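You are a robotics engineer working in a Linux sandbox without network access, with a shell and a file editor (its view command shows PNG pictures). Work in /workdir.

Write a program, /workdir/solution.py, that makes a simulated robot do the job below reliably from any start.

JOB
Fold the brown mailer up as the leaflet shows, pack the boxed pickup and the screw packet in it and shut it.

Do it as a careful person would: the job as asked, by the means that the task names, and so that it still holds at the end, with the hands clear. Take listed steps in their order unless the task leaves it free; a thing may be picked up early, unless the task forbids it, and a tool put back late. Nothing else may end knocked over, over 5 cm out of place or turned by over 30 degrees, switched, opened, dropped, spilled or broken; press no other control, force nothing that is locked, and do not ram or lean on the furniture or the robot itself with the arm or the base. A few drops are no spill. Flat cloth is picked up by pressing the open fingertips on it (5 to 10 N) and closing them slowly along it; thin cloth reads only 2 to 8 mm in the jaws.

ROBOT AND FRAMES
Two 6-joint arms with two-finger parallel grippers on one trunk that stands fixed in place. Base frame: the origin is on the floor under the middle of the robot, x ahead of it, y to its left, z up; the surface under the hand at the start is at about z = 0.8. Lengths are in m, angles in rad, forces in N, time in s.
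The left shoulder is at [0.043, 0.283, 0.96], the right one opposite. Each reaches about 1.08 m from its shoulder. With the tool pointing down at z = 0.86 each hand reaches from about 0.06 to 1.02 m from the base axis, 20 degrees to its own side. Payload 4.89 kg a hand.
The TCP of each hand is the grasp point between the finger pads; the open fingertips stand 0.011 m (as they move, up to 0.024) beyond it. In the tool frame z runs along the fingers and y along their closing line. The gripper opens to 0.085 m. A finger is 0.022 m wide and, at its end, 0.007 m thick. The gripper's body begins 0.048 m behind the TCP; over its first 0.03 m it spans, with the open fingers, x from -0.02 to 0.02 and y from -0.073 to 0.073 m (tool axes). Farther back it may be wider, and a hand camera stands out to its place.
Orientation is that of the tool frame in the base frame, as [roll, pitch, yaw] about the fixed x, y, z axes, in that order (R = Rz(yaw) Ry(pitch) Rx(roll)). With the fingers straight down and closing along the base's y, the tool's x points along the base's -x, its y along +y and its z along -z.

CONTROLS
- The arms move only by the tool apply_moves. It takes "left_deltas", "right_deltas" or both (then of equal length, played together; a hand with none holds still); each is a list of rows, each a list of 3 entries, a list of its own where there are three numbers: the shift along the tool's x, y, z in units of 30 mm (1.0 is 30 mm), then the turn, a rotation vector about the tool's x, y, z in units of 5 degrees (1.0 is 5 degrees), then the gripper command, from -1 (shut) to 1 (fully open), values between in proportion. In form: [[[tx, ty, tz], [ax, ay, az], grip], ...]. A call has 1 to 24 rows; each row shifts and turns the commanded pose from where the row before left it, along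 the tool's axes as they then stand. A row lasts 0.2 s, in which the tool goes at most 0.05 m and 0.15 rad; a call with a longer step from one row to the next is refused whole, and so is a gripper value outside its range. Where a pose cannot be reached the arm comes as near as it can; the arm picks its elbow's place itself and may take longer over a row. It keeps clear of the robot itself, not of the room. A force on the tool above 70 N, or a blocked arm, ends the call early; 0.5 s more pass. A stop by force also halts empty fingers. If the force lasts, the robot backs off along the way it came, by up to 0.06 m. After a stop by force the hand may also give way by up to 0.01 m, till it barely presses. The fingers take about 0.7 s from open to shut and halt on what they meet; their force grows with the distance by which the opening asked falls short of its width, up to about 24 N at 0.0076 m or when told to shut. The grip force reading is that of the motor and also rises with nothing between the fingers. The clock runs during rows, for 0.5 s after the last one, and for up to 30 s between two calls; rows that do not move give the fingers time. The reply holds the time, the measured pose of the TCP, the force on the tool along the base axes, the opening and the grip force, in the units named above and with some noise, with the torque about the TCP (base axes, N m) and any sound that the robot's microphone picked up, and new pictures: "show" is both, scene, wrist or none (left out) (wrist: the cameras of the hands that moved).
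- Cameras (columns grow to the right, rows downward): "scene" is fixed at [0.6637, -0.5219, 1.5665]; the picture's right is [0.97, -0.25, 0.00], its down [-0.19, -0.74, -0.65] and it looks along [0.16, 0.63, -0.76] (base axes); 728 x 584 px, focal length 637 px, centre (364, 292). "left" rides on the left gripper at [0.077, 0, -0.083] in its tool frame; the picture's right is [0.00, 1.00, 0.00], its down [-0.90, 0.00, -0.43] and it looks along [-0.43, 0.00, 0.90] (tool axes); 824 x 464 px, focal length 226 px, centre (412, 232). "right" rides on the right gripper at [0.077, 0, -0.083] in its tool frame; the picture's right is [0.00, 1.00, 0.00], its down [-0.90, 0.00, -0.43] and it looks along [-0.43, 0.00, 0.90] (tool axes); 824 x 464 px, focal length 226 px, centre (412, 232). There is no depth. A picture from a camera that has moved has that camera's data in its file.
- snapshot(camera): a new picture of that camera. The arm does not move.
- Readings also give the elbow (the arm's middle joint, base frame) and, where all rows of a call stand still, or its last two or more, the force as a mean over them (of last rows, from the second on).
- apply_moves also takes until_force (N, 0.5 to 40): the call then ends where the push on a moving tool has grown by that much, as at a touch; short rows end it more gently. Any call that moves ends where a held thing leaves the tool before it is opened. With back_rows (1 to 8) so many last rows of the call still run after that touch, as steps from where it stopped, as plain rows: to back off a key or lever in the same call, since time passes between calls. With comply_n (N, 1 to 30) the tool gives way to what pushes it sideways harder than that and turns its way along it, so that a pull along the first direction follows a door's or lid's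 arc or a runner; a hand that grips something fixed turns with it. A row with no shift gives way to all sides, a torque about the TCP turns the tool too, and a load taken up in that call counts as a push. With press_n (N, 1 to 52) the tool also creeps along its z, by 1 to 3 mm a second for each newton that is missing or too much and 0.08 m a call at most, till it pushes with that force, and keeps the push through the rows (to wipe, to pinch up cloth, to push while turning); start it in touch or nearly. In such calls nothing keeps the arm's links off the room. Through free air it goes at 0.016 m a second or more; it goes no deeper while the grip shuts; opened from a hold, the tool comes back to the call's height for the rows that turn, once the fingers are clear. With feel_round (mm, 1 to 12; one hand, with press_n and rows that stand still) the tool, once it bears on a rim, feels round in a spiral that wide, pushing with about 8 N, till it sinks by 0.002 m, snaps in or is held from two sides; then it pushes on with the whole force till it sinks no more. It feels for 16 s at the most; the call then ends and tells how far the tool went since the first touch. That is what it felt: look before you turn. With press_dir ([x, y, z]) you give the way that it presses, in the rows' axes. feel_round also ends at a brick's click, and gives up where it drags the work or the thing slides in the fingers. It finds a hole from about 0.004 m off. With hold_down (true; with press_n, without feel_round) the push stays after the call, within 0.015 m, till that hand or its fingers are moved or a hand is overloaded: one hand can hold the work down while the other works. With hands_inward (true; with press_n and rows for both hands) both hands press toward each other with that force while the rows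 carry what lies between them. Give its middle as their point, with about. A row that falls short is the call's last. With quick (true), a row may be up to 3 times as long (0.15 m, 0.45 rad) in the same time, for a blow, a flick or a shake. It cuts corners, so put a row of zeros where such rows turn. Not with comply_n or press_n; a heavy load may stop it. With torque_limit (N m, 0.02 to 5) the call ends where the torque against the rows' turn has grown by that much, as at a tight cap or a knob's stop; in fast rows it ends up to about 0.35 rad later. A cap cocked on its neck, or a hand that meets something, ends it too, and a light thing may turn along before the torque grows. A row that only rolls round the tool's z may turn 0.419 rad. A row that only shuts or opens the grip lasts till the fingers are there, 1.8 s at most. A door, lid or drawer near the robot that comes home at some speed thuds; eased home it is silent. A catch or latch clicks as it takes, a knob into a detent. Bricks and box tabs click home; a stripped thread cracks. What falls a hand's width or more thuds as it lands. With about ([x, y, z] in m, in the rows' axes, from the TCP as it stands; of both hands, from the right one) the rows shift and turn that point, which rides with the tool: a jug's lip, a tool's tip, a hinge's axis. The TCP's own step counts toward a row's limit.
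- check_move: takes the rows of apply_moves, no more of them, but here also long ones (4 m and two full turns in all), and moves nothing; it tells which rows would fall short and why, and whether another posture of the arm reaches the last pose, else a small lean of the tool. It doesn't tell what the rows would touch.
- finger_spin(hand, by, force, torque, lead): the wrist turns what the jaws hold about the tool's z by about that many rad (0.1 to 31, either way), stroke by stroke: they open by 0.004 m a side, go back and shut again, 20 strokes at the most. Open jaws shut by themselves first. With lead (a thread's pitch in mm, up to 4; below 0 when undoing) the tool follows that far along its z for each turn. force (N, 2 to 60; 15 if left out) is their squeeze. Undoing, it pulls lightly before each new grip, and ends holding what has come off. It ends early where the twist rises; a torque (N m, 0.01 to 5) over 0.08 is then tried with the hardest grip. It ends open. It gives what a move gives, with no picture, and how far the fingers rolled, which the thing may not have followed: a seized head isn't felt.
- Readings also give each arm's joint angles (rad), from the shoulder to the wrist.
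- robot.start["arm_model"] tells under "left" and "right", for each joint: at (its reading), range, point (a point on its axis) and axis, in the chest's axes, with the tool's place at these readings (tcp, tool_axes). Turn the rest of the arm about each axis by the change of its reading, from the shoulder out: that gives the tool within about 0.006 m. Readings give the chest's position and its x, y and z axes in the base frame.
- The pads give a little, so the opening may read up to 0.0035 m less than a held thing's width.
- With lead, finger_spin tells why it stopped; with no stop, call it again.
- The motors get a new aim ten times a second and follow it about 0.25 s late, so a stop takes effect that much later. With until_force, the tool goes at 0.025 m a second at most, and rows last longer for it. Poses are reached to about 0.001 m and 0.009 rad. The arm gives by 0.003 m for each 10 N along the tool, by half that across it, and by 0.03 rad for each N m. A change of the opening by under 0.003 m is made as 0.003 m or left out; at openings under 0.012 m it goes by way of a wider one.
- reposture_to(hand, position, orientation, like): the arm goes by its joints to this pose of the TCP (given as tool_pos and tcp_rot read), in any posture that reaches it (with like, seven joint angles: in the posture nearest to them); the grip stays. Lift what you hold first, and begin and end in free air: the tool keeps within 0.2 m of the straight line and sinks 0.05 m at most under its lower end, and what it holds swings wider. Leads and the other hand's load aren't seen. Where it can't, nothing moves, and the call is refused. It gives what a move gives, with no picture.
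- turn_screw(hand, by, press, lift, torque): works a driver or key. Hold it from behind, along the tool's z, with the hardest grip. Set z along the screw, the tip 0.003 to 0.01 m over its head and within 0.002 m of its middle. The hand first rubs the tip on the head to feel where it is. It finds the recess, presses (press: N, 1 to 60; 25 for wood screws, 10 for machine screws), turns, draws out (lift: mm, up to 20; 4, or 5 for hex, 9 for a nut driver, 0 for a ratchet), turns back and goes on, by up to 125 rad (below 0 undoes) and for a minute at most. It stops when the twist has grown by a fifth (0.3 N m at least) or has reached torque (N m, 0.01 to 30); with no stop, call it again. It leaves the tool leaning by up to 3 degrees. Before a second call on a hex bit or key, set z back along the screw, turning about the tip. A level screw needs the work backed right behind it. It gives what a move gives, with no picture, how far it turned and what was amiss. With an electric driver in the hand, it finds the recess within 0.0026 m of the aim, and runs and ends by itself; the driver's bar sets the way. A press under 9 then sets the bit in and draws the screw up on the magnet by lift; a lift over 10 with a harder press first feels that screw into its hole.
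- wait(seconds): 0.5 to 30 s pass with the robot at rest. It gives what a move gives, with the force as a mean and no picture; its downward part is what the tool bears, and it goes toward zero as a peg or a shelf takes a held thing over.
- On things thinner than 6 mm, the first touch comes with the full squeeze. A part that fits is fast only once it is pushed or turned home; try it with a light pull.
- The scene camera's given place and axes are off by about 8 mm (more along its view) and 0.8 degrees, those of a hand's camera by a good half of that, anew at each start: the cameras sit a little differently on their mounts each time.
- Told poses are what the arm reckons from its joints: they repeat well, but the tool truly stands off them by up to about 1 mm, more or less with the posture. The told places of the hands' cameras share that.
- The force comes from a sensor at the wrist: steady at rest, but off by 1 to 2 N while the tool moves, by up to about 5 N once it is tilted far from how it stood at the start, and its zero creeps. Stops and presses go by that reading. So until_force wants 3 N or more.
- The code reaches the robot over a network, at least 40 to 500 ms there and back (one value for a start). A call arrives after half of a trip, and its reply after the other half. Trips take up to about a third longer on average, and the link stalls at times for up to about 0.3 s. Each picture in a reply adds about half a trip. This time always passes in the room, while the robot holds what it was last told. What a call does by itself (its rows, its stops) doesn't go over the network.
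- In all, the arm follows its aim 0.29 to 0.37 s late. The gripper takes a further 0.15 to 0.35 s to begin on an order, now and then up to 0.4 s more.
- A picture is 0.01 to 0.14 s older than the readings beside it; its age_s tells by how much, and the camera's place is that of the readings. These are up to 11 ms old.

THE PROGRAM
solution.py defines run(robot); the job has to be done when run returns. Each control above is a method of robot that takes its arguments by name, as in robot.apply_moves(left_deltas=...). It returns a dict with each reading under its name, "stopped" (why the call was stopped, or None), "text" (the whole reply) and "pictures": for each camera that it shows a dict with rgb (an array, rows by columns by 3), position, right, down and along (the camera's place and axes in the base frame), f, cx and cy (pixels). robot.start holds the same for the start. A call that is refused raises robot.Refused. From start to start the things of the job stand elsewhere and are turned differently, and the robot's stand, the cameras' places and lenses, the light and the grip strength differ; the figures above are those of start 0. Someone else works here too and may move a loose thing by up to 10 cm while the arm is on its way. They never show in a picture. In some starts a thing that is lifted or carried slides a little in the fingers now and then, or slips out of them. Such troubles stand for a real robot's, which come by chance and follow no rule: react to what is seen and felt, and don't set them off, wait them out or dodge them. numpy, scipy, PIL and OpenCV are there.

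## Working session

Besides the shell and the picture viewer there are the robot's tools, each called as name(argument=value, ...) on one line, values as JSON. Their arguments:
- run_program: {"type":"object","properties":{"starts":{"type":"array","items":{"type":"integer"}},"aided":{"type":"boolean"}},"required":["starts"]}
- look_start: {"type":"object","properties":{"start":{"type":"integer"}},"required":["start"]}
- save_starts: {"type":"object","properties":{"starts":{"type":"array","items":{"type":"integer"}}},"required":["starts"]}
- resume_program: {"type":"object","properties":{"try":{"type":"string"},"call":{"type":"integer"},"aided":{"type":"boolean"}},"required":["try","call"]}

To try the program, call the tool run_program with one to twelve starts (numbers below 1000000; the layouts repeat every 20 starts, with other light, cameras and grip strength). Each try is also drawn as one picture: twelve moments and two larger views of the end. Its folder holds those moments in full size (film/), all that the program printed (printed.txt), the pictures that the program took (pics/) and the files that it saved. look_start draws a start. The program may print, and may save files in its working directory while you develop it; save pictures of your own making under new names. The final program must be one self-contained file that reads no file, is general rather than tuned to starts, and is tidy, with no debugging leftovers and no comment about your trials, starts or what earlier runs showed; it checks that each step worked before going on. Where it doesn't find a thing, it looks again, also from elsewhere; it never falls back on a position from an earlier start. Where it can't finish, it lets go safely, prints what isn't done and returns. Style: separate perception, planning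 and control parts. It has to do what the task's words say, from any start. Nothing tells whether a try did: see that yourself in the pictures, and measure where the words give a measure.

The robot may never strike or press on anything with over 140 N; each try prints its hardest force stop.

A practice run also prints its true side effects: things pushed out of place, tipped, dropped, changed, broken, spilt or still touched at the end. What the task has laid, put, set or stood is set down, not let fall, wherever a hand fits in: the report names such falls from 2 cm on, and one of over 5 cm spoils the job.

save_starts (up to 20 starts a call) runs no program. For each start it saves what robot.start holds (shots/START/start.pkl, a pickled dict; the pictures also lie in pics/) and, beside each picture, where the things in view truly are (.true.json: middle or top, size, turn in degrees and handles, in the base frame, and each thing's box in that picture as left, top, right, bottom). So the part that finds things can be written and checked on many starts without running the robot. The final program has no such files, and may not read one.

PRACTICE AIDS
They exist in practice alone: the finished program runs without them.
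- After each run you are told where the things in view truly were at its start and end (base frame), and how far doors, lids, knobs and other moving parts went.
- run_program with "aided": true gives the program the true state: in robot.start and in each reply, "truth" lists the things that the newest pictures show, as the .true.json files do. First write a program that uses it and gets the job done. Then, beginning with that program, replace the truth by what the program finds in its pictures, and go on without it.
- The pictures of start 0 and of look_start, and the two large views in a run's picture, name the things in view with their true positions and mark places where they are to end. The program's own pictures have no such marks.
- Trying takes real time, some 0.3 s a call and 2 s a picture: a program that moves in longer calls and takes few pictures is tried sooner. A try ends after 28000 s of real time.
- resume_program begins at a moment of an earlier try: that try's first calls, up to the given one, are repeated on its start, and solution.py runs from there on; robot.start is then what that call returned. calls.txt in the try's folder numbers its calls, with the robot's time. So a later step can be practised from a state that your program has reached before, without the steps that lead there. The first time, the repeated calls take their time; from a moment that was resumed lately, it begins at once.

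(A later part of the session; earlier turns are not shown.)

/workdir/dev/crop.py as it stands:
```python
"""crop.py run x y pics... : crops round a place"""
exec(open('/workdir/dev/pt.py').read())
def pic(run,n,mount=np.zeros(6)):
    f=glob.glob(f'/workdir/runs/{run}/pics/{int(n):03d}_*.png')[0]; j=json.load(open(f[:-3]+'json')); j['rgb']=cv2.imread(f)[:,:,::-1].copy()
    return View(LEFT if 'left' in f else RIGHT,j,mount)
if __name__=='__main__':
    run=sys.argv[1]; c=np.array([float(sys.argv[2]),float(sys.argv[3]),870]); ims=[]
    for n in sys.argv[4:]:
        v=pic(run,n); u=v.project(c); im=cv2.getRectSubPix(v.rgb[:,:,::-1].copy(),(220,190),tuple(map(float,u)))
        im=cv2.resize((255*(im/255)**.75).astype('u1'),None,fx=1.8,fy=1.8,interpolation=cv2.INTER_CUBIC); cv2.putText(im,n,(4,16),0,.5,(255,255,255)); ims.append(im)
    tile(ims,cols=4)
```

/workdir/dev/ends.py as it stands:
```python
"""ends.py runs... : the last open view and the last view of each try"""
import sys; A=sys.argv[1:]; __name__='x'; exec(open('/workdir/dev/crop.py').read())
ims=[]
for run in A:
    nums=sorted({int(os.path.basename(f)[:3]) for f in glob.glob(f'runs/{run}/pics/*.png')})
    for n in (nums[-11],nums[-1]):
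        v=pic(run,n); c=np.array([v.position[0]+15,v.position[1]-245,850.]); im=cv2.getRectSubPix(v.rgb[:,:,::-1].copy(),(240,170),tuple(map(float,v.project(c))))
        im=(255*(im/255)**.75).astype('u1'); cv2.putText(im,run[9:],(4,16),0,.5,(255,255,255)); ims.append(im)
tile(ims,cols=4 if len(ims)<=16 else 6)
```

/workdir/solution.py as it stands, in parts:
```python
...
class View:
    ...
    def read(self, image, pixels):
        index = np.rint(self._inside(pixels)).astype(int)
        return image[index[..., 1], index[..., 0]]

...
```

View /workdir/view/p.jpg

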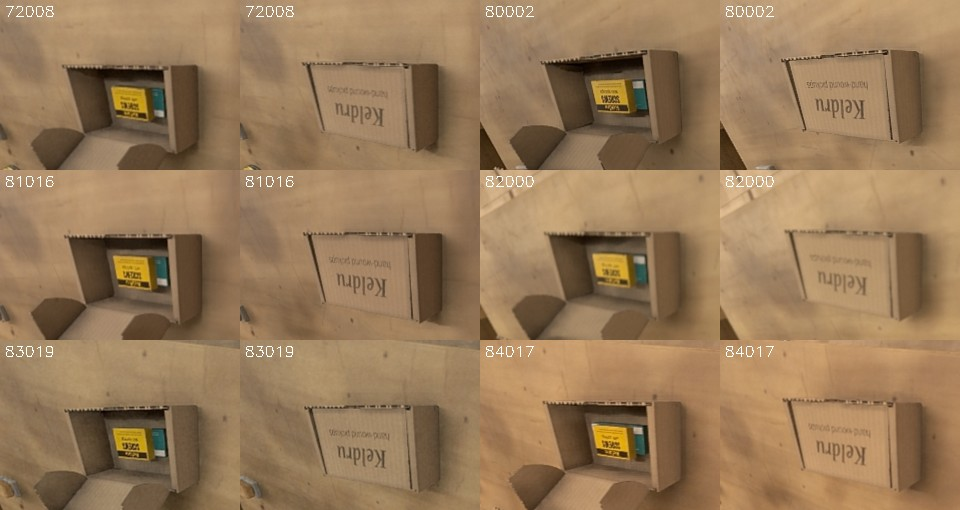

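run_program(starts=[85001,86003,87005,88007,89009,90012,91014])

```text
start 85001: the program ran to its end; ended at 1283 s after 534 calls; force stops 0; side effects: none; picture: runs/078_start85001/film.png
truly, at the start (base frame, m): brown mailer middle [0.584, -0.011, 0.801], turned 2.0 degrees; boxed pickup middle [0.756, 0.212, 0.809], turned -14.0 degrees; brown mailer inside top [0.584, -0.007, 0.803], turned 2.0 degrees; screw packet middle [0.739, -0.241, 0.808], turned -107.0 degrees; brown mailer tuck flap middle [0.576, 0.21, 0.801], turned to -0.0 degrees (shut 90.0, open 0.0); brown mailer right lid wing middle [0.677, 0.142, 0.801], turned to 0.0 degrees (shut 90.0, open 0.0); brown mailer lid middle [0.579, 0.14, 0.801], turned to -0.0 degrees (shut 90.0, open 0.0); felt polishing block middle [0.577, -0.468, 0.818], turned -91.0 degrees; brown mailer left lid wing middle [0.48, 0.136, 0.801], turned to 0.0 degrees (shut 90.0, open 0.0); bench tuner switch middle [0.865, 0.241, 0.845], turned to -0.0 degrees (shut 0.0, open 50.0); brown mailer left front ear middle [0.481, -0.089, 0.801], turned to -0.0 degrees (shut 90.0, open 0.0); brown mailer front wall middle [0.586, -0.086, 0.801], turned to -0.0 degrees (shut 90.0, open 0.0); brown mailer back wall middle [0.581, 0.065, 0.801], turned to -0.0 degrees (shut 90.0, open 0.0); brown mailer right back ear middle [0.686, 0.067, 0.801], turned to 0.0 degrees (shut 90.0, open 0.0); brown mailer right front ear middle [0.691, -0.082, 0.801], turned to -0.0 degrees (shut 90.0, open 0.0); brown mailer left back ear middle [0.476, 0.06, 0.801], turned to 0.0 degrees (shut 90.0, open 0.0)
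truly, at the end (base frame, m): brown mailer left wall top middle [0.514, 0.078, 0.861], turned to 90.3 degrees (shut 90.0, open 0.0); brown mailer right wall top middle [0.507, -0.092, 0.861], turned to 90.1 degrees (shut 90.0, open 0.0); brown mailer left outer wall middle [0.514, 0.081, 0.831], turned to 89.5 degrees (shut 90.0, open 0.0); brown mailer left lid wing middle [0.516, 0.069, 0.837], turned to 91.7 degrees (shut 90.0, open 0.0); brown mailer right outer wall middle [0.507, -0.095, 0.831], turned to 89.5 degrees (shut 90.0, open 0.0); brown mailer right lid wing middle [0.509, -0.084, 0.837], turned to 89.3 degrees (shut 90.0, open 0.0); brown mailer left inner wall middle [0.514, 0.074, 0.832], turned to 89.0 degrees (shut 90.0, open 0.0); brown mailer right inner wall middle [0.508, -0.088, 0.832], turned to 89.2 degrees (shut 90.0, open 0.0); brown mailer lid middle [0.511, -0.007, 0.858], turned to 91.5 degrees (shut 90.0, open 0.0); brown mailer back wall middle [0.557, -0.009, 0.831], turned to 91.2 degrees (shut 90.0, open 0.0); brown mailer tuck flap middle [0.467, -0.005, 0.83], turned to 88.1 degrees (shut 90.0, open 0.0); brown mailer front wall middle [0.464, -0.005, 0.831], turned to 89.2 degrees (shut 90.0, open 0.0); felt polishing block middle [0.577, -0.468, 0.818], turned -91.0 degrees; bench tuner switch middle [0.865, 0.241, 0.845], turned to -0.0 degrees (shut 0.0, open 50.0); cloths drawer middle [0.431, -0.214, 0.671], slid to 0.0 (shut 0.0, open 0.336); open wax tin middle [0.737, -0.471, 0.81], turned -91.0 degrees
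truly, parts that move: brown mailer tuck flap turns from 90 (shut) to 0 (open) degrees: -0 at the start, -4 to 130.7 on the way, 88.1 at the end; brown mailer right lid wing turns from 90 (shut) to 0 (open) degrees: 0 at the start, 0 to 163.7 on the way, 89.3 at the end; brown mailer lid turns from 90 (shut) to 0 (open) degrees: -0 at the start, -61.4 to 91.5 on the way, 91.5 at the end; brown mailer left lid wing turns from 90 (shut) to 0 (open) degrees: 0 at the start, -0.5 to 166.5 on the way, 91.7 at the end; bench tuner switch turns from 0 (shut) to 50 (open) degrees: -0 at the start, -0 to -0 on the way, -0 at the end; brown mailer left front ear turns from 90 (shut) to 0 (open) degrees: -0 at the start, -28 to 165.8 on the way, 89.4 at the end; brown mailer front wall turns from 90 (shut) to 0 (open) degrees: -0 at the start, -0 to 147 on the way, 89.2 at the end; brown mailer back wall turns from 90 (shut) to 0 (open) degrees: -0 at the start, -0 to 145.6 on the way, 91.2 at the end
While trying to pack the screw packet: stopped in row 14 (right hand): the held thing left the tool; the commanded pose is now the measured one
The mailer is folded, packed and shut.

start 86003: the program ran to its end; ended at 1229 s after 520 calls; force stops 0; side effects: none; picture: runs/078_start86003/film.png
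truly, at the start (base frame, m): brown mailer middle [0.705, 0.116, 0.801], turned 136.0 degrees; boxed pickup middle [0.89, 0.149, 0.809], turned -111.0 degrees; brown mailer inside top [0.702, 0.113, 0.803], turned 136.0 degrees; screw packet middle [0.77, -0.169, 0.808], turned -98.0 degrees; brown mailer right inner wall middle [0.574, 0.244, 0.801], turned to -0.0 degrees (shut 90.0, open 0.0); brown mailer tuck flap middle [0.551, -0.042, 0.801], turned to -0.0 degrees (shut 90.0, open 0.0); brown mailer right wall top middle [0.597, 0.222, 0.801], turned to -0.0 degrees (shut 90.0, open 0.0); brown mailer right outer wall middle [0.621, 0.199, 0.801], turned to -0.0 degrees (shut 90.0, open 0.0); brown mailer right front ear middle [0.682, 0.243, 0.801], turned to -0.0 degrees (shut 90.0, open 0.0); brown mailer left lid wing middle [0.671, -0.06, 0.801], turned to 0.0 degrees (shut 90.0, open 0.0); brown mailer lid middle [0.6, 0.009, 0.801], turned to -0.0 degrees (shut 90.0, open 0.0); brown mailer right back ear middle [0.578, 0.136, 0.801], turned to 0.0 degrees (shut 90.0, open 0.0); brown mailer right lid wing middle [0.53, 0.077, 0.801], turned to 0.0 degrees (shut 90.0, open 0.0); brown mailer left back ear middle [0.728, -0.01, 0.801], turned to 0.0 degrees (shut 90.0, open 0.0); brown mailer back wall middle [0.652, 0.062, 0.801], turned to -0.0 degrees (shut 90.0, open 0.0); brown mailer front wall middle [0.758, 0.171, 0.801], turned to -0.0 degrees (shut 90.0, open 0.0)
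truly, at the end (base frame, m): brown mailer left wall top middle [0.524, 0.079, 0.861], turned to 90.2 degrees (shut 90.0, open 0.0); brown mailer right wall top middle [0.516, -0.091, 0.861], turned to 88.9 degrees (shut 90.0, open 0.0); brown mailer left outer wall middle [0.524, 0.082, 0.831], turned to 89.5 degrees (shut 90.0, open 0.0); brown mailer left lid wing middle [0.525, 0.071, 0.837], turned to 89.1 degrees (shut 90.0, open 0.0); brown mailer left inner wall middle [0.524, 0.075, 0.832], turned to 89.1 degrees (shut 90.0, open 0.0); brown mailer right outer wall middle [0.515, -0.095, 0.831], turned to 89.5 degrees (shut 90.0, open 0.0); brown mailer right lid wing middle [0.518, -0.083, 0.837], turned to 89.5 degrees (shut 90.0, open 0.0); brown mailer right inner wall middle [0.516, -0.087, 0.832], turned to 90.4 degrees (shut 90.0, open 0.0); brown mailer lid middle [0.52, -0.006, 0.858], turned to 91.4 degrees (shut 90.0, open 0.0); brown mailer back wall middle [0.566, -0.008, 0.831], turned to 91.3 degrees (shut 90.0, open 0.0); felt polishing block middle [0.557, -0.415, 0.818], turned -105.0 degrees; brown mailer tuck flap middle [0.476, -0.004, 0.83], turned to 88.2 degrees (shut 90.0, open 0.0); brown mailer front wall middle [0.473, -0.004, 0.831], turned to 89.1 degrees (shut 90.0, open 0.0); open wax tin middle [0.712, -0.457, 0.81], turned -105.0 degrees; mailer leaflet middle [0.934, -0.156, 0.943], turned -98.0 degrees; fret rubber middle [0.892, -0.325, 1.292], turned -95.0 degrees
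truly, parts that move: brown mailer right inner wall turns from 90 (shut) to 0 (open) degrees: -0 at the start, -0 to 109.6 on the way, 90.4 at the end; brown mailer tuck flap turns from 90 (shut) to 0 (open) degrees: -0 at the start, -4 to 130.9 on the way, 88.2 at the end; brown mailer right wall top turns from 90 (shut) to 0 (open) degrees: -0 at the start, -0 to 97.5 on the way, 88.9 at the end; brown mailer right outer wall turns from 90 (shut) to 0 (open) degrees: -0 at the start, -0 to 90.4 on the way, 89.5 at the end; brown mailer right front ear turns from 90 (shut) to 0 (open) degrees: -0 at the start, -31.9 to 160.3 on the way, 89.4 at the end; brown mailer left lid wing turns from 90 (shut) to 0 (open) degrees: 0 at the start, -1.2 to 163.3 on the way, 89.1 at the end; brown mailer lid turns from 90 (shut) to 0 (open) degrees: -0 at the start, -61.3 to 91.5 on the way, 91.4 at the end; brown mailer right back ear turns from 90 (shut) to 0 (open) degrees: 0 at the start, -22.3 to 159.6 on the way, 89.4 at the end
The mailer is folded, packed and shut.

start 87005: the program ran to its end; ended at 1283 s after 517 calls; force stops 0; side effects: none; picture: runs/078_start87005/film.png
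truly, at the start (base frame, m): brown mailer middle [0.768, -0.108, 0.801], turned 79.0 degrees; boxed pickup middle [0.915, 0.114, 0.809], turned -78.0 degrees; brown mailer inside top [0.764, -0.107, 0.803], turned 79.0 degrees; screw packet middle [0.909, -0.337, 0.808], turned -118.0 degrees; brown mailer left inner wall middle [0.733, -0.287, 0.801], turned to -0.0 degrees (shut 90.0, open 0.0); felt polishing block middle [0.713, -0.598, 0.818], turned -92.0 degrees; brown mailer left wall top middle [0.739, -0.256, 0.801], turned to -0.0 degrees (shut 90.0, open 0.0); brown mailer left outer wall middle [0.746, -0.223, 0.801], turned to -0.0 degrees (shut 90.0, open 0.0); brown mailer left back ear middle [0.675, -0.196, 0.801], turned to 0.0 degrees (shut 90.0, open 0.0); brown mailer left front ear middle [0.821, -0.225, 0.801], turned to -0.0 degrees (shut 90.0, open 0.0); brown mailer left lid wing middle [0.602, -0.175, 0.801], turned to 0.0 degrees (shut 90.0, open 0.0); open wax tin middle [0.873, -0.603, 0.81], turned -92.0 degrees; nine-volt battery middle [0.716, 0.555, 0.812], turned -92.0 degrees; cloths drawer middle [0.569, -0.344, 0.671], slid to 0.0 (shut 0.0, open 0.336); nine-volt battery middle [0.718, 0.625, 0.812], turned -92.0 degrees; brown mailer back wall middle [0.693, -0.093, 0.801], turned to -0.0 degrees (shut 90.0, open 0.0)
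truly, at the end (base frame, m): brown mailer left wall top middle [0.52, 0.076, 0.861], turned to 90.3 degrees (shut 90.0, open 0.0); brown mailer right wall top middle [0.511, -0.094, 0.861], turned to 89.3 degrees (shut 90.0, open 0.0); brown mailer left outer wall middle [0.521, 0.079, 0.831], turned to 89.5 degrees (shut 90.0, open 0.0); brown mailer left lid wing middle [0.522, 0.067, 0.837], turned to 91.0 degrees (shut 90.0, open 0.0); brown mailer right outer wall middle [0.511, -0.098, 0.831], turned to 89.5 degrees (shut 90.0, open 0.0); brown mailer left inner wall middle [0.52, 0.072, 0.832], turned to 89.0 degrees (shut 90.0, open 0.0); brown mailer right lid wing middle [0.513, -0.086, 0.837], turned to 90.7 degrees (shut 90.0, open 0.0); brown mailer right inner wall middle [0.511, -0.09, 0.832], turned to 90.0 degrees (shut 90.0, open 0.0); brown mailer lid middle [0.516, -0.009, 0.858], turned to 91.4 degrees (shut 90.0, open 0.0); brown mailer back wall middle [0.562, -0.012, 0.831], turned to 91.3 degrees (shut 90.0, open 0.0); brown mailer tuck flap middle [0.472, -0.007, 0.83], turned to 88.1 degrees (shut 90.0, open 0.0); brown mailer front wall middle [0.469, -0.007, 0.831], turned to 89.1 degrees (shut 90.0, open 0.0); cloths drawer middle [0.569, -0.344, 0.671], slid to 0.0 (shut 0.0, open 0.336); nine-volt battery middle [0.716, 0.555, 0.812], turned -92.0 degrees
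truly, parts that move: brown mailer left inner wall turns from 90 (shut) to 0 (open) degrees: -0 at the start, -0 to 109.3 on the way, 89 at the end; brown mailer left wall top turns from 90 (shut) to 0 (open) degrees: -0 at the start, -0.4 to 98.9 on the way, 90.3 at the end; brown mailer left outer wall turns from 90 (shut) to 0 (open) degrees: -0 at the start, -0.5 to 90.4 on the way, 89.5 at the end; brown mailer left back ear turns from 90 (shut) to 0 (open) degrees: 0 at the start, -19.7 to 167.3 on the way, 89.4 at the end; brown mailer left front ear turns from 90 (shut) to 0 (open) degrees: -0 at the start, -27.6 to 163.9 on the way, 89.4 at the end; brown mailer left lid wing turns from 90 (shut) to 0 (open) degrees: 0 at the start, -0.8 to 164.9 on the way, 91 at the end; cloths drawer slides from 0 (shut) to 336 (open) mm: 0 at the start, 0 to 0 on the way, 0 at the end; brown mailer back wall turns from 90 (shut) to 0 (open) degrees: -0 at the start, -0 to 144.9 on the way, 91.3 at the end
The mailer is folded, packed and shut.

start 88007: the program ran to its end; ended at 1476 s after 521 calls; force stops 0; side effects: none; picture: runs/078_start88007/film.png
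truly, at the start (base frame, m): brown mailer middle [0.593, 0.077, 0.801], turned 65.0 degrees; boxed pickup middle [0.795, 0.16, 0.809], turned -70.0 degrees; brown mailer inside top [0.59, 0.079, 0.803], turned 65.0 degrees; screw packet middle [0.792, -0.219, 0.808], turned -60.0 degrees; brown mailer left front ear middle [0.616, -0.05, 0.801], turned to -0.0 degrees (shut 90.0, open 0.0); brown mailer left inner wall middle [0.515, -0.088, 0.801], turned to -0.0 degrees (shut 90.0, open 0.0); brown mailer left wall top middle [0.529, -0.059, 0.801], turned to -0.0 degrees (shut 90.0, open 0.0); brown mailer left outer wall middle [0.543, -0.03, 0.801], turned to -0.0 degrees (shut 90.0, open 0.0); brown mailer right inner wall middle [0.671, 0.243, 0.801], turned to -0.0 degrees (shut 90.0, open 0.0); brown mailer right wall top middle [0.657, 0.214, 0.801], turned to -0.0 degrees (shut 90.0, open 0.0); battery tester test button middle [0.914, 0.397, 0.842], slid to -0.0 (shut 0.0, open 0.004); brown mailer front wall middle [0.662, 0.045, 0.801], turned to -0.0 degrees (shut 90.0, open 0.0); nut blank middle [0.819, 0.534, 0.806], turned -90.0 degrees; brown mailer left back ear middle [0.481, 0.014, 0.801], turned to 0.0 degrees (shut 90.0, open 0.0); bench tuner switch middle [0.893, 0.249, 0.845], turned to -0.0 degrees (shut 0.0, open 50.0); brown mailer right outer wall middle [0.643, 0.184, 0.801], turned to -0.0 degrees (shut 90.0, open 0.0)
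truly, at the end (base frame, m): brown mailer left wall top middle [0.514, 0.082, 0.861], turned to 88.5 degrees (shut 90.0, open 0.0); brown mailer right wall top middle [0.512, -0.089, 0.861], turned to 88.7 degrees (shut 90.0, open 0.0); brown mailer left outer wall middle [0.514, 0.085, 0.831], turned to 89.5 degrees (shut 90.0, open 0.0); brown mailer right outer wall middle [0.512, -0.092, 0.831], turned to 89.5 degrees (shut 90.0, open 0.0); brown mailer left lid wing middle [0.515, 0.073, 0.837], turned to 92.0 degrees (shut 90.0, open 0.0); brown mailer right lid wing middle [0.514, -0.08, 0.837], turned to 91.7 degrees (shut 90.0, open 0.0); brown mailer left inner wall middle [0.514, 0.078, 0.832], turned to 90.8 degrees (shut 90.0, open 0.0); brown mailer right inner wall middle [0.512, -0.085, 0.832], turned to 90.6 degrees (shut 90.0, open 0.0); brown mailer lid middle [0.513, -0.003, 0.858], turned to 91.5 degrees (shut 90.0, open 0.0); brown mailer back wall middle [0.559, -0.004, 0.831], turned to 91.3 degrees (shut 90.0, open 0.0); brown mailer tuck flap middle [0.469, -0.003, 0.83], turned to 88.1 degrees (shut 90.0, open 0.0); brown mailer front wall middle [0.466, -0.003, 0.831], turned to 89.1 degrees (shut 90.0, open 0.0); felt polishing block middle [0.625, -0.467, 0.818], turned -90.0 degrees; cloths drawer middle [0.471, -0.218, 0.671], slid to 0.0 (shut 0.0, open 0.336); bench tuner switch middle [0.893, 0.249, 0.845], turned to -0.0 degrees (shut 0.0, open 50.0); open wax tin middle [0.785, -0.466, 0.81], turned -90.0 degrees
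truly, parts that move: brown mailer left front ear turns from 90 (shut) to 0 (open) degrees: -0 at the start, -28.3 to 163.4 on the way, 89.4 at the end; brown mailer left inner wall turns from 90 (shut) to 0 (open) degrees: -0 at the start, -0 to 109.5 on the way, 90.8 at the end; brown mailer left wall top turns from 90 (shut) to 0 (open) degrees: -0 at the start, -0.4 to 98.9 on the way, 88.5 at the end; brown mailer left outer wall turns from 90 (shut) to 0 (open) degrees: -0 at the start, -0 to 90.4 on the way, 89.5 at the end; brown mailer right inner wall turns from 90 (shut) to 0 (open) degrees: -0 at the start, -0 to 109.9 on the way, 90.6 at the end; brown mailer right wall top turns from 90 (shut) to 0 (open) degrees: -0 at the start, -0 to 96.3 on the way, 88.7 at the end; battery tester test button slides from 0 (shut) to 4 (open) mm: -0 at the start, -0 to -0 on the way, -0 at the end; brown mailer front wall turns from 90 (shut) to 0 (open) degrees: -0 at the start, -0 to 147 on the way, 89.1 at the end
The mailer is folded, packed and shut.

start 89009: the program ran to its end; ended at 1202 s after 511 calls; force stops 0; side effects: none; picture: runs/078_start89009/film.png
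truly, at the start (base frame, m): brown mailer middle [0.816, 0.153, 0.801], turned 137.0 degrees; boxed pickup middle [0.93, 0.35, 0.809], turned -107.0 degrees; brown mailer inside top [0.813, 0.15, 0.803], turned 137.0 degrees; screw packet middle [0.912, -0.091, 0.808], turned -66.0 degrees; brown mailer right inner wall middle [0.683, 0.279, 0.801], turned to -0.0 degrees (shut 90.0, open 0.0); brown mailer right wall top middle [0.706, 0.257, 0.801], turned to -0.0 degrees (shut 90.0, open 0.0); brown mailer right outer wall middle [0.73, 0.234, 0.801], turned to -0.0 degrees (shut 90.0, open 0.0); brown mailer right back ear middle [0.688, 0.171, 0.801], turned to 0.0 degrees (shut 90.0, open 0.0); brown mailer right front ear middle [0.791, 0.279, 0.801], turned to -0.0 degrees (shut 90.0, open 0.0); brown mailer right lid wing middle [0.641, 0.112, 0.801], turned to 0.0 degrees (shut 90.0, open 0.0)
truly, at the end (base frame, m): brown mailer left wall top middle [0.52, 0.082, 0.861], turned to 88.7 degrees (shut 90.0, open 0.0); brown mailer right wall top middle [0.512, -0.089, 0.861], turned to 89.0 degrees (shut 90.0, open 0.0); brown mailer left outer wall middle [0.52, 0.085, 0.831], turned to 89.5 degrees (shut 90.0, open 0.0); brown mailer left lid wing middle [0.521, 0.074, 0.837], turned to 89.2 degrees (shut 90.0, open 0.0); brown mailer left inner wall middle [0.52, 0.078, 0.832], turned to 90.6 degrees (shut 90.0, open 0.0); brown mailer right outer wall middle [0.512, -0.092, 0.831], turned to 89.5 degrees (shut 90.0, open 0.0); brown mailer right lid wing middle [0.514, -0.081, 0.837], turned to 89.0 degrees (shut 90.0, open 0.0); brown mailer right inner wall middle [0.512, -0.085, 0.832], turned to 90.3 degrees (shut 90.0, open 0.0); brown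 mailer lid middle [0.516, -0.004, 0.858], turned to 91.5 degrees (shut 90.0, open 0.0); brown mailer back wall middle [0.562, -0.006, 0.831], turned to 91.3 degrees (shut 90.0, open 0.0); brown mailer tuck flap middle [0.472, -0.002, 0.83], turned to 88.1 degrees (shut 90.0, open 0.0); brown mailer front wall middle [0.469, -0.001, 0.831], turned to 89.2 degrees (shut 90.0, open 0.0); felt polishing block middle [0.789, -0.336, 0.818], turned -86.0 degrees; cloths drawer middle [0.621, -0.096, 0.671], slid to 0.0 (shut 0.0, open 0.336)
truly, parts that move: brown mailer right inner wall turns from 90 (shut) to 0 (open) degrees: -0 at the start, -0 to 104.6 on the way, 90.3 at the end; brown mailer right wall top turns from 90 (shut) to 0 (open) degrees: -0 at the start, -0 to 94.9 on the way, 89 at the end; brown mailer right outer wall turns from 90 (shut) to 0 (open) degrees: -0 at the start, -0 to 90.4 on the way, 89.5 at the end; brown mailer right back ear turns from 90 (shut) to 0 (open) degrees: 0 at the start, -14.5 to 160.6 on the way, 89.4 at the end; brown mailer right front ear turns from 90 (shut) to 0 (open) degrees: -0 at the start, -27.9 to 161.2 on the way, 89.4 at the end; brown mailer right lid wing turns from 90 (shut) to 0 (open) degrees: 0 at the start, 0 to 163.6 on the way, 89 at the end; brown mailer tuck flap turns from 90 (shut) to 0 (open) degrees: -0 at the start, -4.1 to 128.9 on the way, 88.1 at the end; brown mailer lid turns from 90 (shut) to 0 (open) degrees: -0 at the start, -61 to 91.5 on the way, 91.5 at the end
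The mailer is folded, packed and shut.

start 90012: the program ran to its end; ended at 1114 s after 463 calls; force stops 0; side effects: none; picture: runs/078_start90012/film.png
truly, at the start (base frame, m): brown mailer middle [0.712, 0.116, 0.801], turned -62.0 degrees; boxed pickup middle [0.875, 0.375, 0.809], turned -68.0 degrees; brown mailer inside top [0.715, 0.118, 0.803], turned -62.0 degrees; screw packet middle [0.955, -0.07, 0.808], turned -82.0 degrees; brown mailer left inner wall middle [0.626, 0.278, 0.801], turned to -0.0 degrees (shut 90.0, open 0.0); brown mailer right front ear middle [0.695, -0.011, 0.801], turned to -0.0 degrees (shut 90.0, open 0.0); brown mailer left wall top middle [0.641, 0.249, 0.801], turned to -0.0 degrees (shut 90.0, open 0.0); brown mailer left front ear middle [0.597, 0.174, 0.801], turned to -0.0 degrees (shut 90.0, open 0.0); brown mailer left outer wall middle [0.656, 0.22, 0.801], turned to -0.0 degrees (shut 90.0, open 0.0); brown mailer front wall middle [0.645, 0.081, 0.801], turned to -0.0 degrees (shut 90.0, open 0.0); brown mailer left back ear middle [0.728, 0.244, 0.801], turned to 0.0 degrees (shut 90.0, open 0.0); brown mailer right wall top middle [0.783, -0.017, 0.801], turned to -0.0 degrees (shut 90.0, open 0.0); brown mailer right inner wall middle [0.798, -0.045, 0.801], turned to -0.0 degrees (shut 90.0, open 0.0); brown mailer right outer wall middle [0.767, 0.012, 0.801], turned to -0.0 degrees (shut 90.0, open 0.0); cloths drawer middle [0.623, -0.126, 0.671], slid to 0.0 (shut 0.0, open 0.336); felt polishing block middle [0.81, -0.35, 0.818], turned -81.0 degrees
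truly, at the end (base frame, m): brown mailer left wall top middle [0.497, 0.08, 0.861], turned to 89.9 degrees (shut 90.0, open 0.0); brown mailer right wall top middle [0.496, -0.091, 0.861], turned to 89.5 degrees (shut 90.0, open 0.0); brown mailer left outer wall middle [0.497, 0.083, 0.831], turned to 89.5 degrees (shut 90.0, open 0.0); brown mailer right outer wall middle [0.496, -0.094, 0.831], turned to 89.5 degrees (shut 90.0, open 0.0); brown mailer left lid wing middle [0.499, 0.072, 0.837], turned to 89.6 degrees (shut 90.0, open 0.0); brown mailer right lid wing middle [0.497, -0.083, 0.837], turned to 89.0 degrees (shut 90.0, open 0.0); brown mailer left inner wall middle [0.497, 0.076, 0.832], turned to 89.4 degrees (shut 90.0, open 0.0); brown mailer right inner wall middle [0.496, -0.087, 0.832], turned to 89.8 degrees (shut 90.0, open 0.0); brown mailer lid middle [0.497, -0.005, 0.858], turned to 91.5 degrees (shut 90.0, open 0.0); brown mailer back wall middle [0.542, -0.006, 0.831], turned to 91.3 degrees (shut 90.0, open 0.0); brown mailer tuck flap middle [0.453, -0.005, 0.83], turned to 88.1 degrees (shut 90.0, open 0.0); brown mailer front wall middle [0.45, -0.005, 0.831], turned to 89.1 degrees (shut 90.0, open 0.0); felt polishing block middle [0.81, -0.35, 0.818], turned -81.0 degrees; cloths drawer middle [0.623, -0.126, 0.671], slid to 0.0 (shut 0.0, open 0.336); strings drawer middle [0.535, 0.448, 0.671], slid to 0.0 (shut 0.0, open 0.336)
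truly, parts that move: brown mailer left inner wall turns from 90 (shut) to 0 (open) degrees: -0 at the start, -0 to 109.3 on the way, 89.4 at the end; brown mailer right front ear turns from 90 (shut) to 0 (open) degrees: -0 at the start, -33.8 to 161 on the way, 89.4 at the end; brown mailer left wall top turns from 90 (shut) to 0 (open) degrees: -0 at the start, -0.4 to 99 on the way, 89.9 at the end; brown mailer left front ear turns from 90 (shut) to 0 (open) degrees: -0 at the start, -33.8 to 163.8 on the way, 89.4 at the end; brown mailer left outer wall turns from 90 (shut) to 0 (open) degrees: -0 at the start, -0.4 to 90.4 on the way, 89.5 at the end; brown mailer front wall turns from 90 (shut) to 0 (open) degrees: -0 at the start, -0 to 148.2 on the way, 89.1 at the end; brown mailer left back ear turns from 90 (shut) to 0 (open) degrees: 0 at the start, -24.5 to 165.4 on the way, 89.4 at the end; brown mailer right wall top turns from 90 (shut) to 0 (open) degrees: -0 at the start, -0 to 98.6 on the way, 89.5 at the end
The mailer is folded, packed and shut.

start 91014: the program ran to its end; ended at 1188 s after 473 calls; force stops 0; side effects: none; picture: runs/078_start91014/film.png
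truly, at the start (base frame, m): brown mailer middle [0.728, -0.005, 0.801], turned -67.0 degrees; boxed pickup middle [0.873, 0.305, 0.809], turned -80.0 degrees; brown mailer inside top [0.732, -0.003, 0.803], turned -67.0 degrees; screw packet middle [0.941, -0.126, 0.808], turned -82.0 degrees; brown mailer right front ear middle [0.7, -0.13, 0.801], turned to -0.0 degrees (shut 90.0, open 0.0); brown mailer right inner wall middle [0.799, -0.173, 0.801], turned to -0.0 degrees (shut 90.0, open 0.0); brown mailer right wall top middle [0.786, -0.144, 0.801], turned to -0.0 degrees (shut 90.0, open 0.0); brown mailer right outer wall middle [0.774, -0.113, 0.801], turned to -0.0 degrees (shut 90.0, open 0.0); brown mailer left inner wall middle [0.658, 0.164, 0.801], turned to -0.0 degrees (shut 90.0, open 0.0); brown mailer front wall middle [0.658, -0.034, 0.801], turned to -0.0 degrees (shut 90.0, open 0.0); brown mailer left wall top middle [0.67, 0.135, 0.801], turned to -0.0 degrees (shut 90.0, open 0.0); brown mailer left front ear middle [0.619, 0.064, 0.801], turned to -0.0 degrees (shut 90.0, open 0.0); felt polishing block middle [0.796, -0.415, 0.818], turned -82.0 degrees; brown mailer left outer wall middle [0.683, 0.104, 0.801], turned to -0.0 degrees (shut 90.0, open 0.0); brown mailer right back ear middle [0.837, -0.073, 0.801], turned to 0.0 degrees (shut 90.0, open 0.0); brown mailer left back ear middle [0.756, 0.121, 0.801], turned to 0.0 degrees (shut 90.0, open 0.0)
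truly, at the end (base frame, m): brown mailer left wall top middle [0.513, 0.078, 0.861], turned to 89.3 degrees (shut 90.0, open 0.0); brown mailer right wall top middle [0.499, -0.092, 0.861], turned to 89.2 degrees (shut 90.0, open 0.0); brown mailer left outer wall middle [0.513, 0.081, 0.831], turned to 89.5 degrees (shut 90.0, open 0.0); brown mailer left lid wing middle [0.514, 0.069, 0.837], turned to 91.8 degrees (shut 90.0, open 0.0); brown mailer left inner wall middle [0.513, 0.074, 0.832], turned to 90.0 degrees (shut 90.0, open 0.0); brown mailer right outer wall middle [0.499, -0.096, 0.831], turned to 89.5 degrees (shut 90.0, open 0.0); brown mailer right lid wing middle [0.502, -0.084, 0.837], turned to 89.7 degrees (shut 90.0, open 0.0); brown mailer right inner wall middle [0.5, -0.088, 0.832], turned to 90.1 degrees (shut 90.0, open 0.0); brown mailer lid middle [0.506, -0.007, 0.858], turned to 91.4 degrees (shut 90.0, open 0.0); brown mailer back wall middle [0.552, -0.011, 0.831], turned to 91.3 degrees (shut 90.0, open 0.0); brown mailer tuck flap middle [0.462, -0.004, 0.83], turned to 88.2 degrees (shut 90.0, open 0.0); brown mailer front wall middle [0.459, -0.004, 0.831], turned to 89.1 degrees (shut 90.0, open 0.0); cloths drawer middle [0.612, -0.188, 0.671], slid to 0.0 (shut 0.0, open 0.336); felt polishing block middle [0.796, -0.415, 0.818], turned -82.0 degrees; strings drawer middle [0.535, 0.387, 0.671], slid to 0.0 (shut 0.0, open 0.336)
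truly, parts that move: brown mailer right front ear turns from 90 (shut) to 0 (open) degrees: -0 at the start, -33.8 to 161.3 on the way, 89.4 at the end; brown mailer right inner wall turns from 90 (shut) to 0 (open) degrees: -0 at the start, -0 to 110.8 on the way, 90.1 at the end; brown mailer right wall top turns from 90 (shut) to 0 (open) degrees: -0 at the start, -0 to 98.3 on the way, 89.2 at the end; brown mailer right outer wall turns from 90 (shut) to 0 (open) degrees: -0 at the start, -0 to 90.4 on the way, 89.5 at the end; brown mailer left inner wall turns from 90 (shut) to 0 (open) degrees: -0 at the start, -0 to 100.6 on the way, 90 at the end; brown mailer front wall turns from 90 (shut) to 0 (open) degrees: -0 at the start, -0 to 148.2 on the way, 89.1 at the end; brown mailer left wall top turns from 90 (shut) to 0 (open) degrees: -0 at the start, -0.4 to 98.6 on the way, 89.3 at the end; brown mailer left front ear turns from 90 (shut) to 0 (open) degrees: -0 at the start, -33.8 to 166.9 on the way, 89.4 at the end
The mailer is folded, packed and shut.
```

```bash
cd /workdir && cmp solution.py old/final_v5.py && echo same && ls runs | tail -15 && python3 dev/ends.py $(ls runs | grep ^078); wc solution.py
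```

```text
same
075_start72008
076_start72008
077_start72008
077_start80002
077_start81016
077_start82000
077_start83019
077_start84017
078_start85001
078_start86003
078_start87005
078_start88007
078_start89009
078_start90012
078_start91014
 1574  8544 74920 solution.py
```

View /workdir/view/p.jpg

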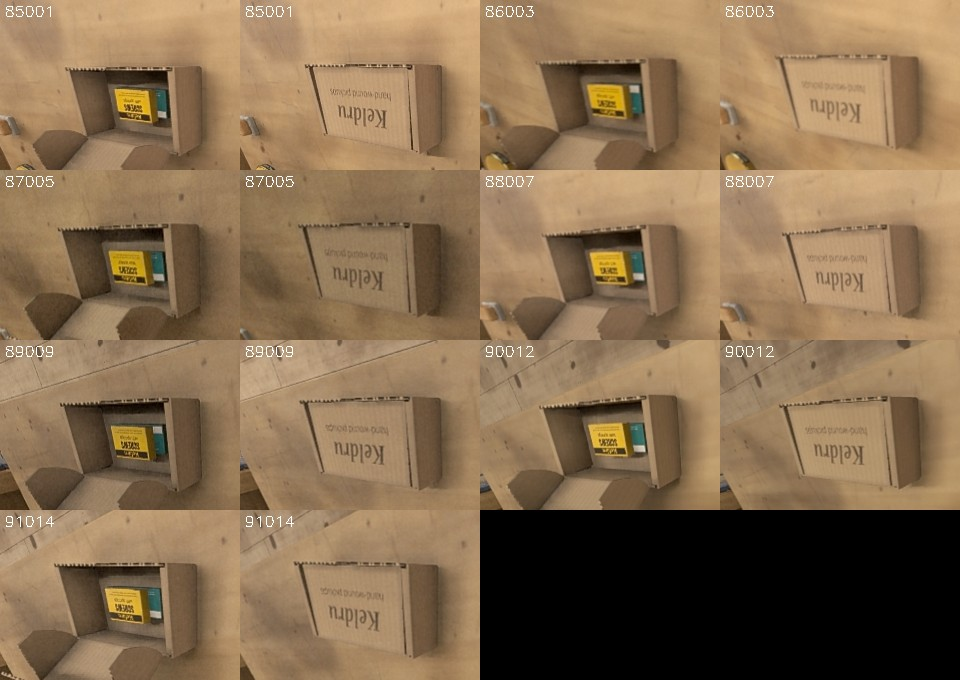

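```bash
cd /workdir && for d in runs/078* runs/077*; do echo "== $d"; cat $d/printed.txt | tail -5; done; python3 -c "import ast;ast.parse(open('solution.py').read());print('ok')"; grep -n "open(\|truth\|imwrite\|pickle\|np.load\|np.save" solution.py
```

```text
== runs/078_start85001
While trying to pack the screw packet: stopped in row 14 (right hand): the held thing left the tool; the commanded pose is now the measured one
The mailer is folded, packed and shut.
== runs/078_start86003
The mailer is folded, packed and shut.
== runs/078_start87005
The mailer is folded, packed and shut.
== runs/078_start88007
The mailer is folded, packed and shut.
== runs/078_start89009
The mailer is folded, packed and shut.
== runs/078_start90012
The mailer is folded, packed and shut.
== runs/078_start91014
The mailer is folded, packed and shut.
== runs/077_start72008
While trying to pack the boxed pickup: stopped in row 6 (left hand): the held thing left the tool; the commanded pose is now the measured one
The mailer is folded, packed and shut.
== runs/077_start80002
The mailer is folded, packed and shut.
== runs/077_start81016
The mailer is folded, packed and shut.
== runs/077_start82000
The mailer is folded, packed and shut.
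== runs/077_start83019
The mailer is folded, packed and shut.
== runs/077_start84017
The mailer is folded, packed and shut.
ok
```

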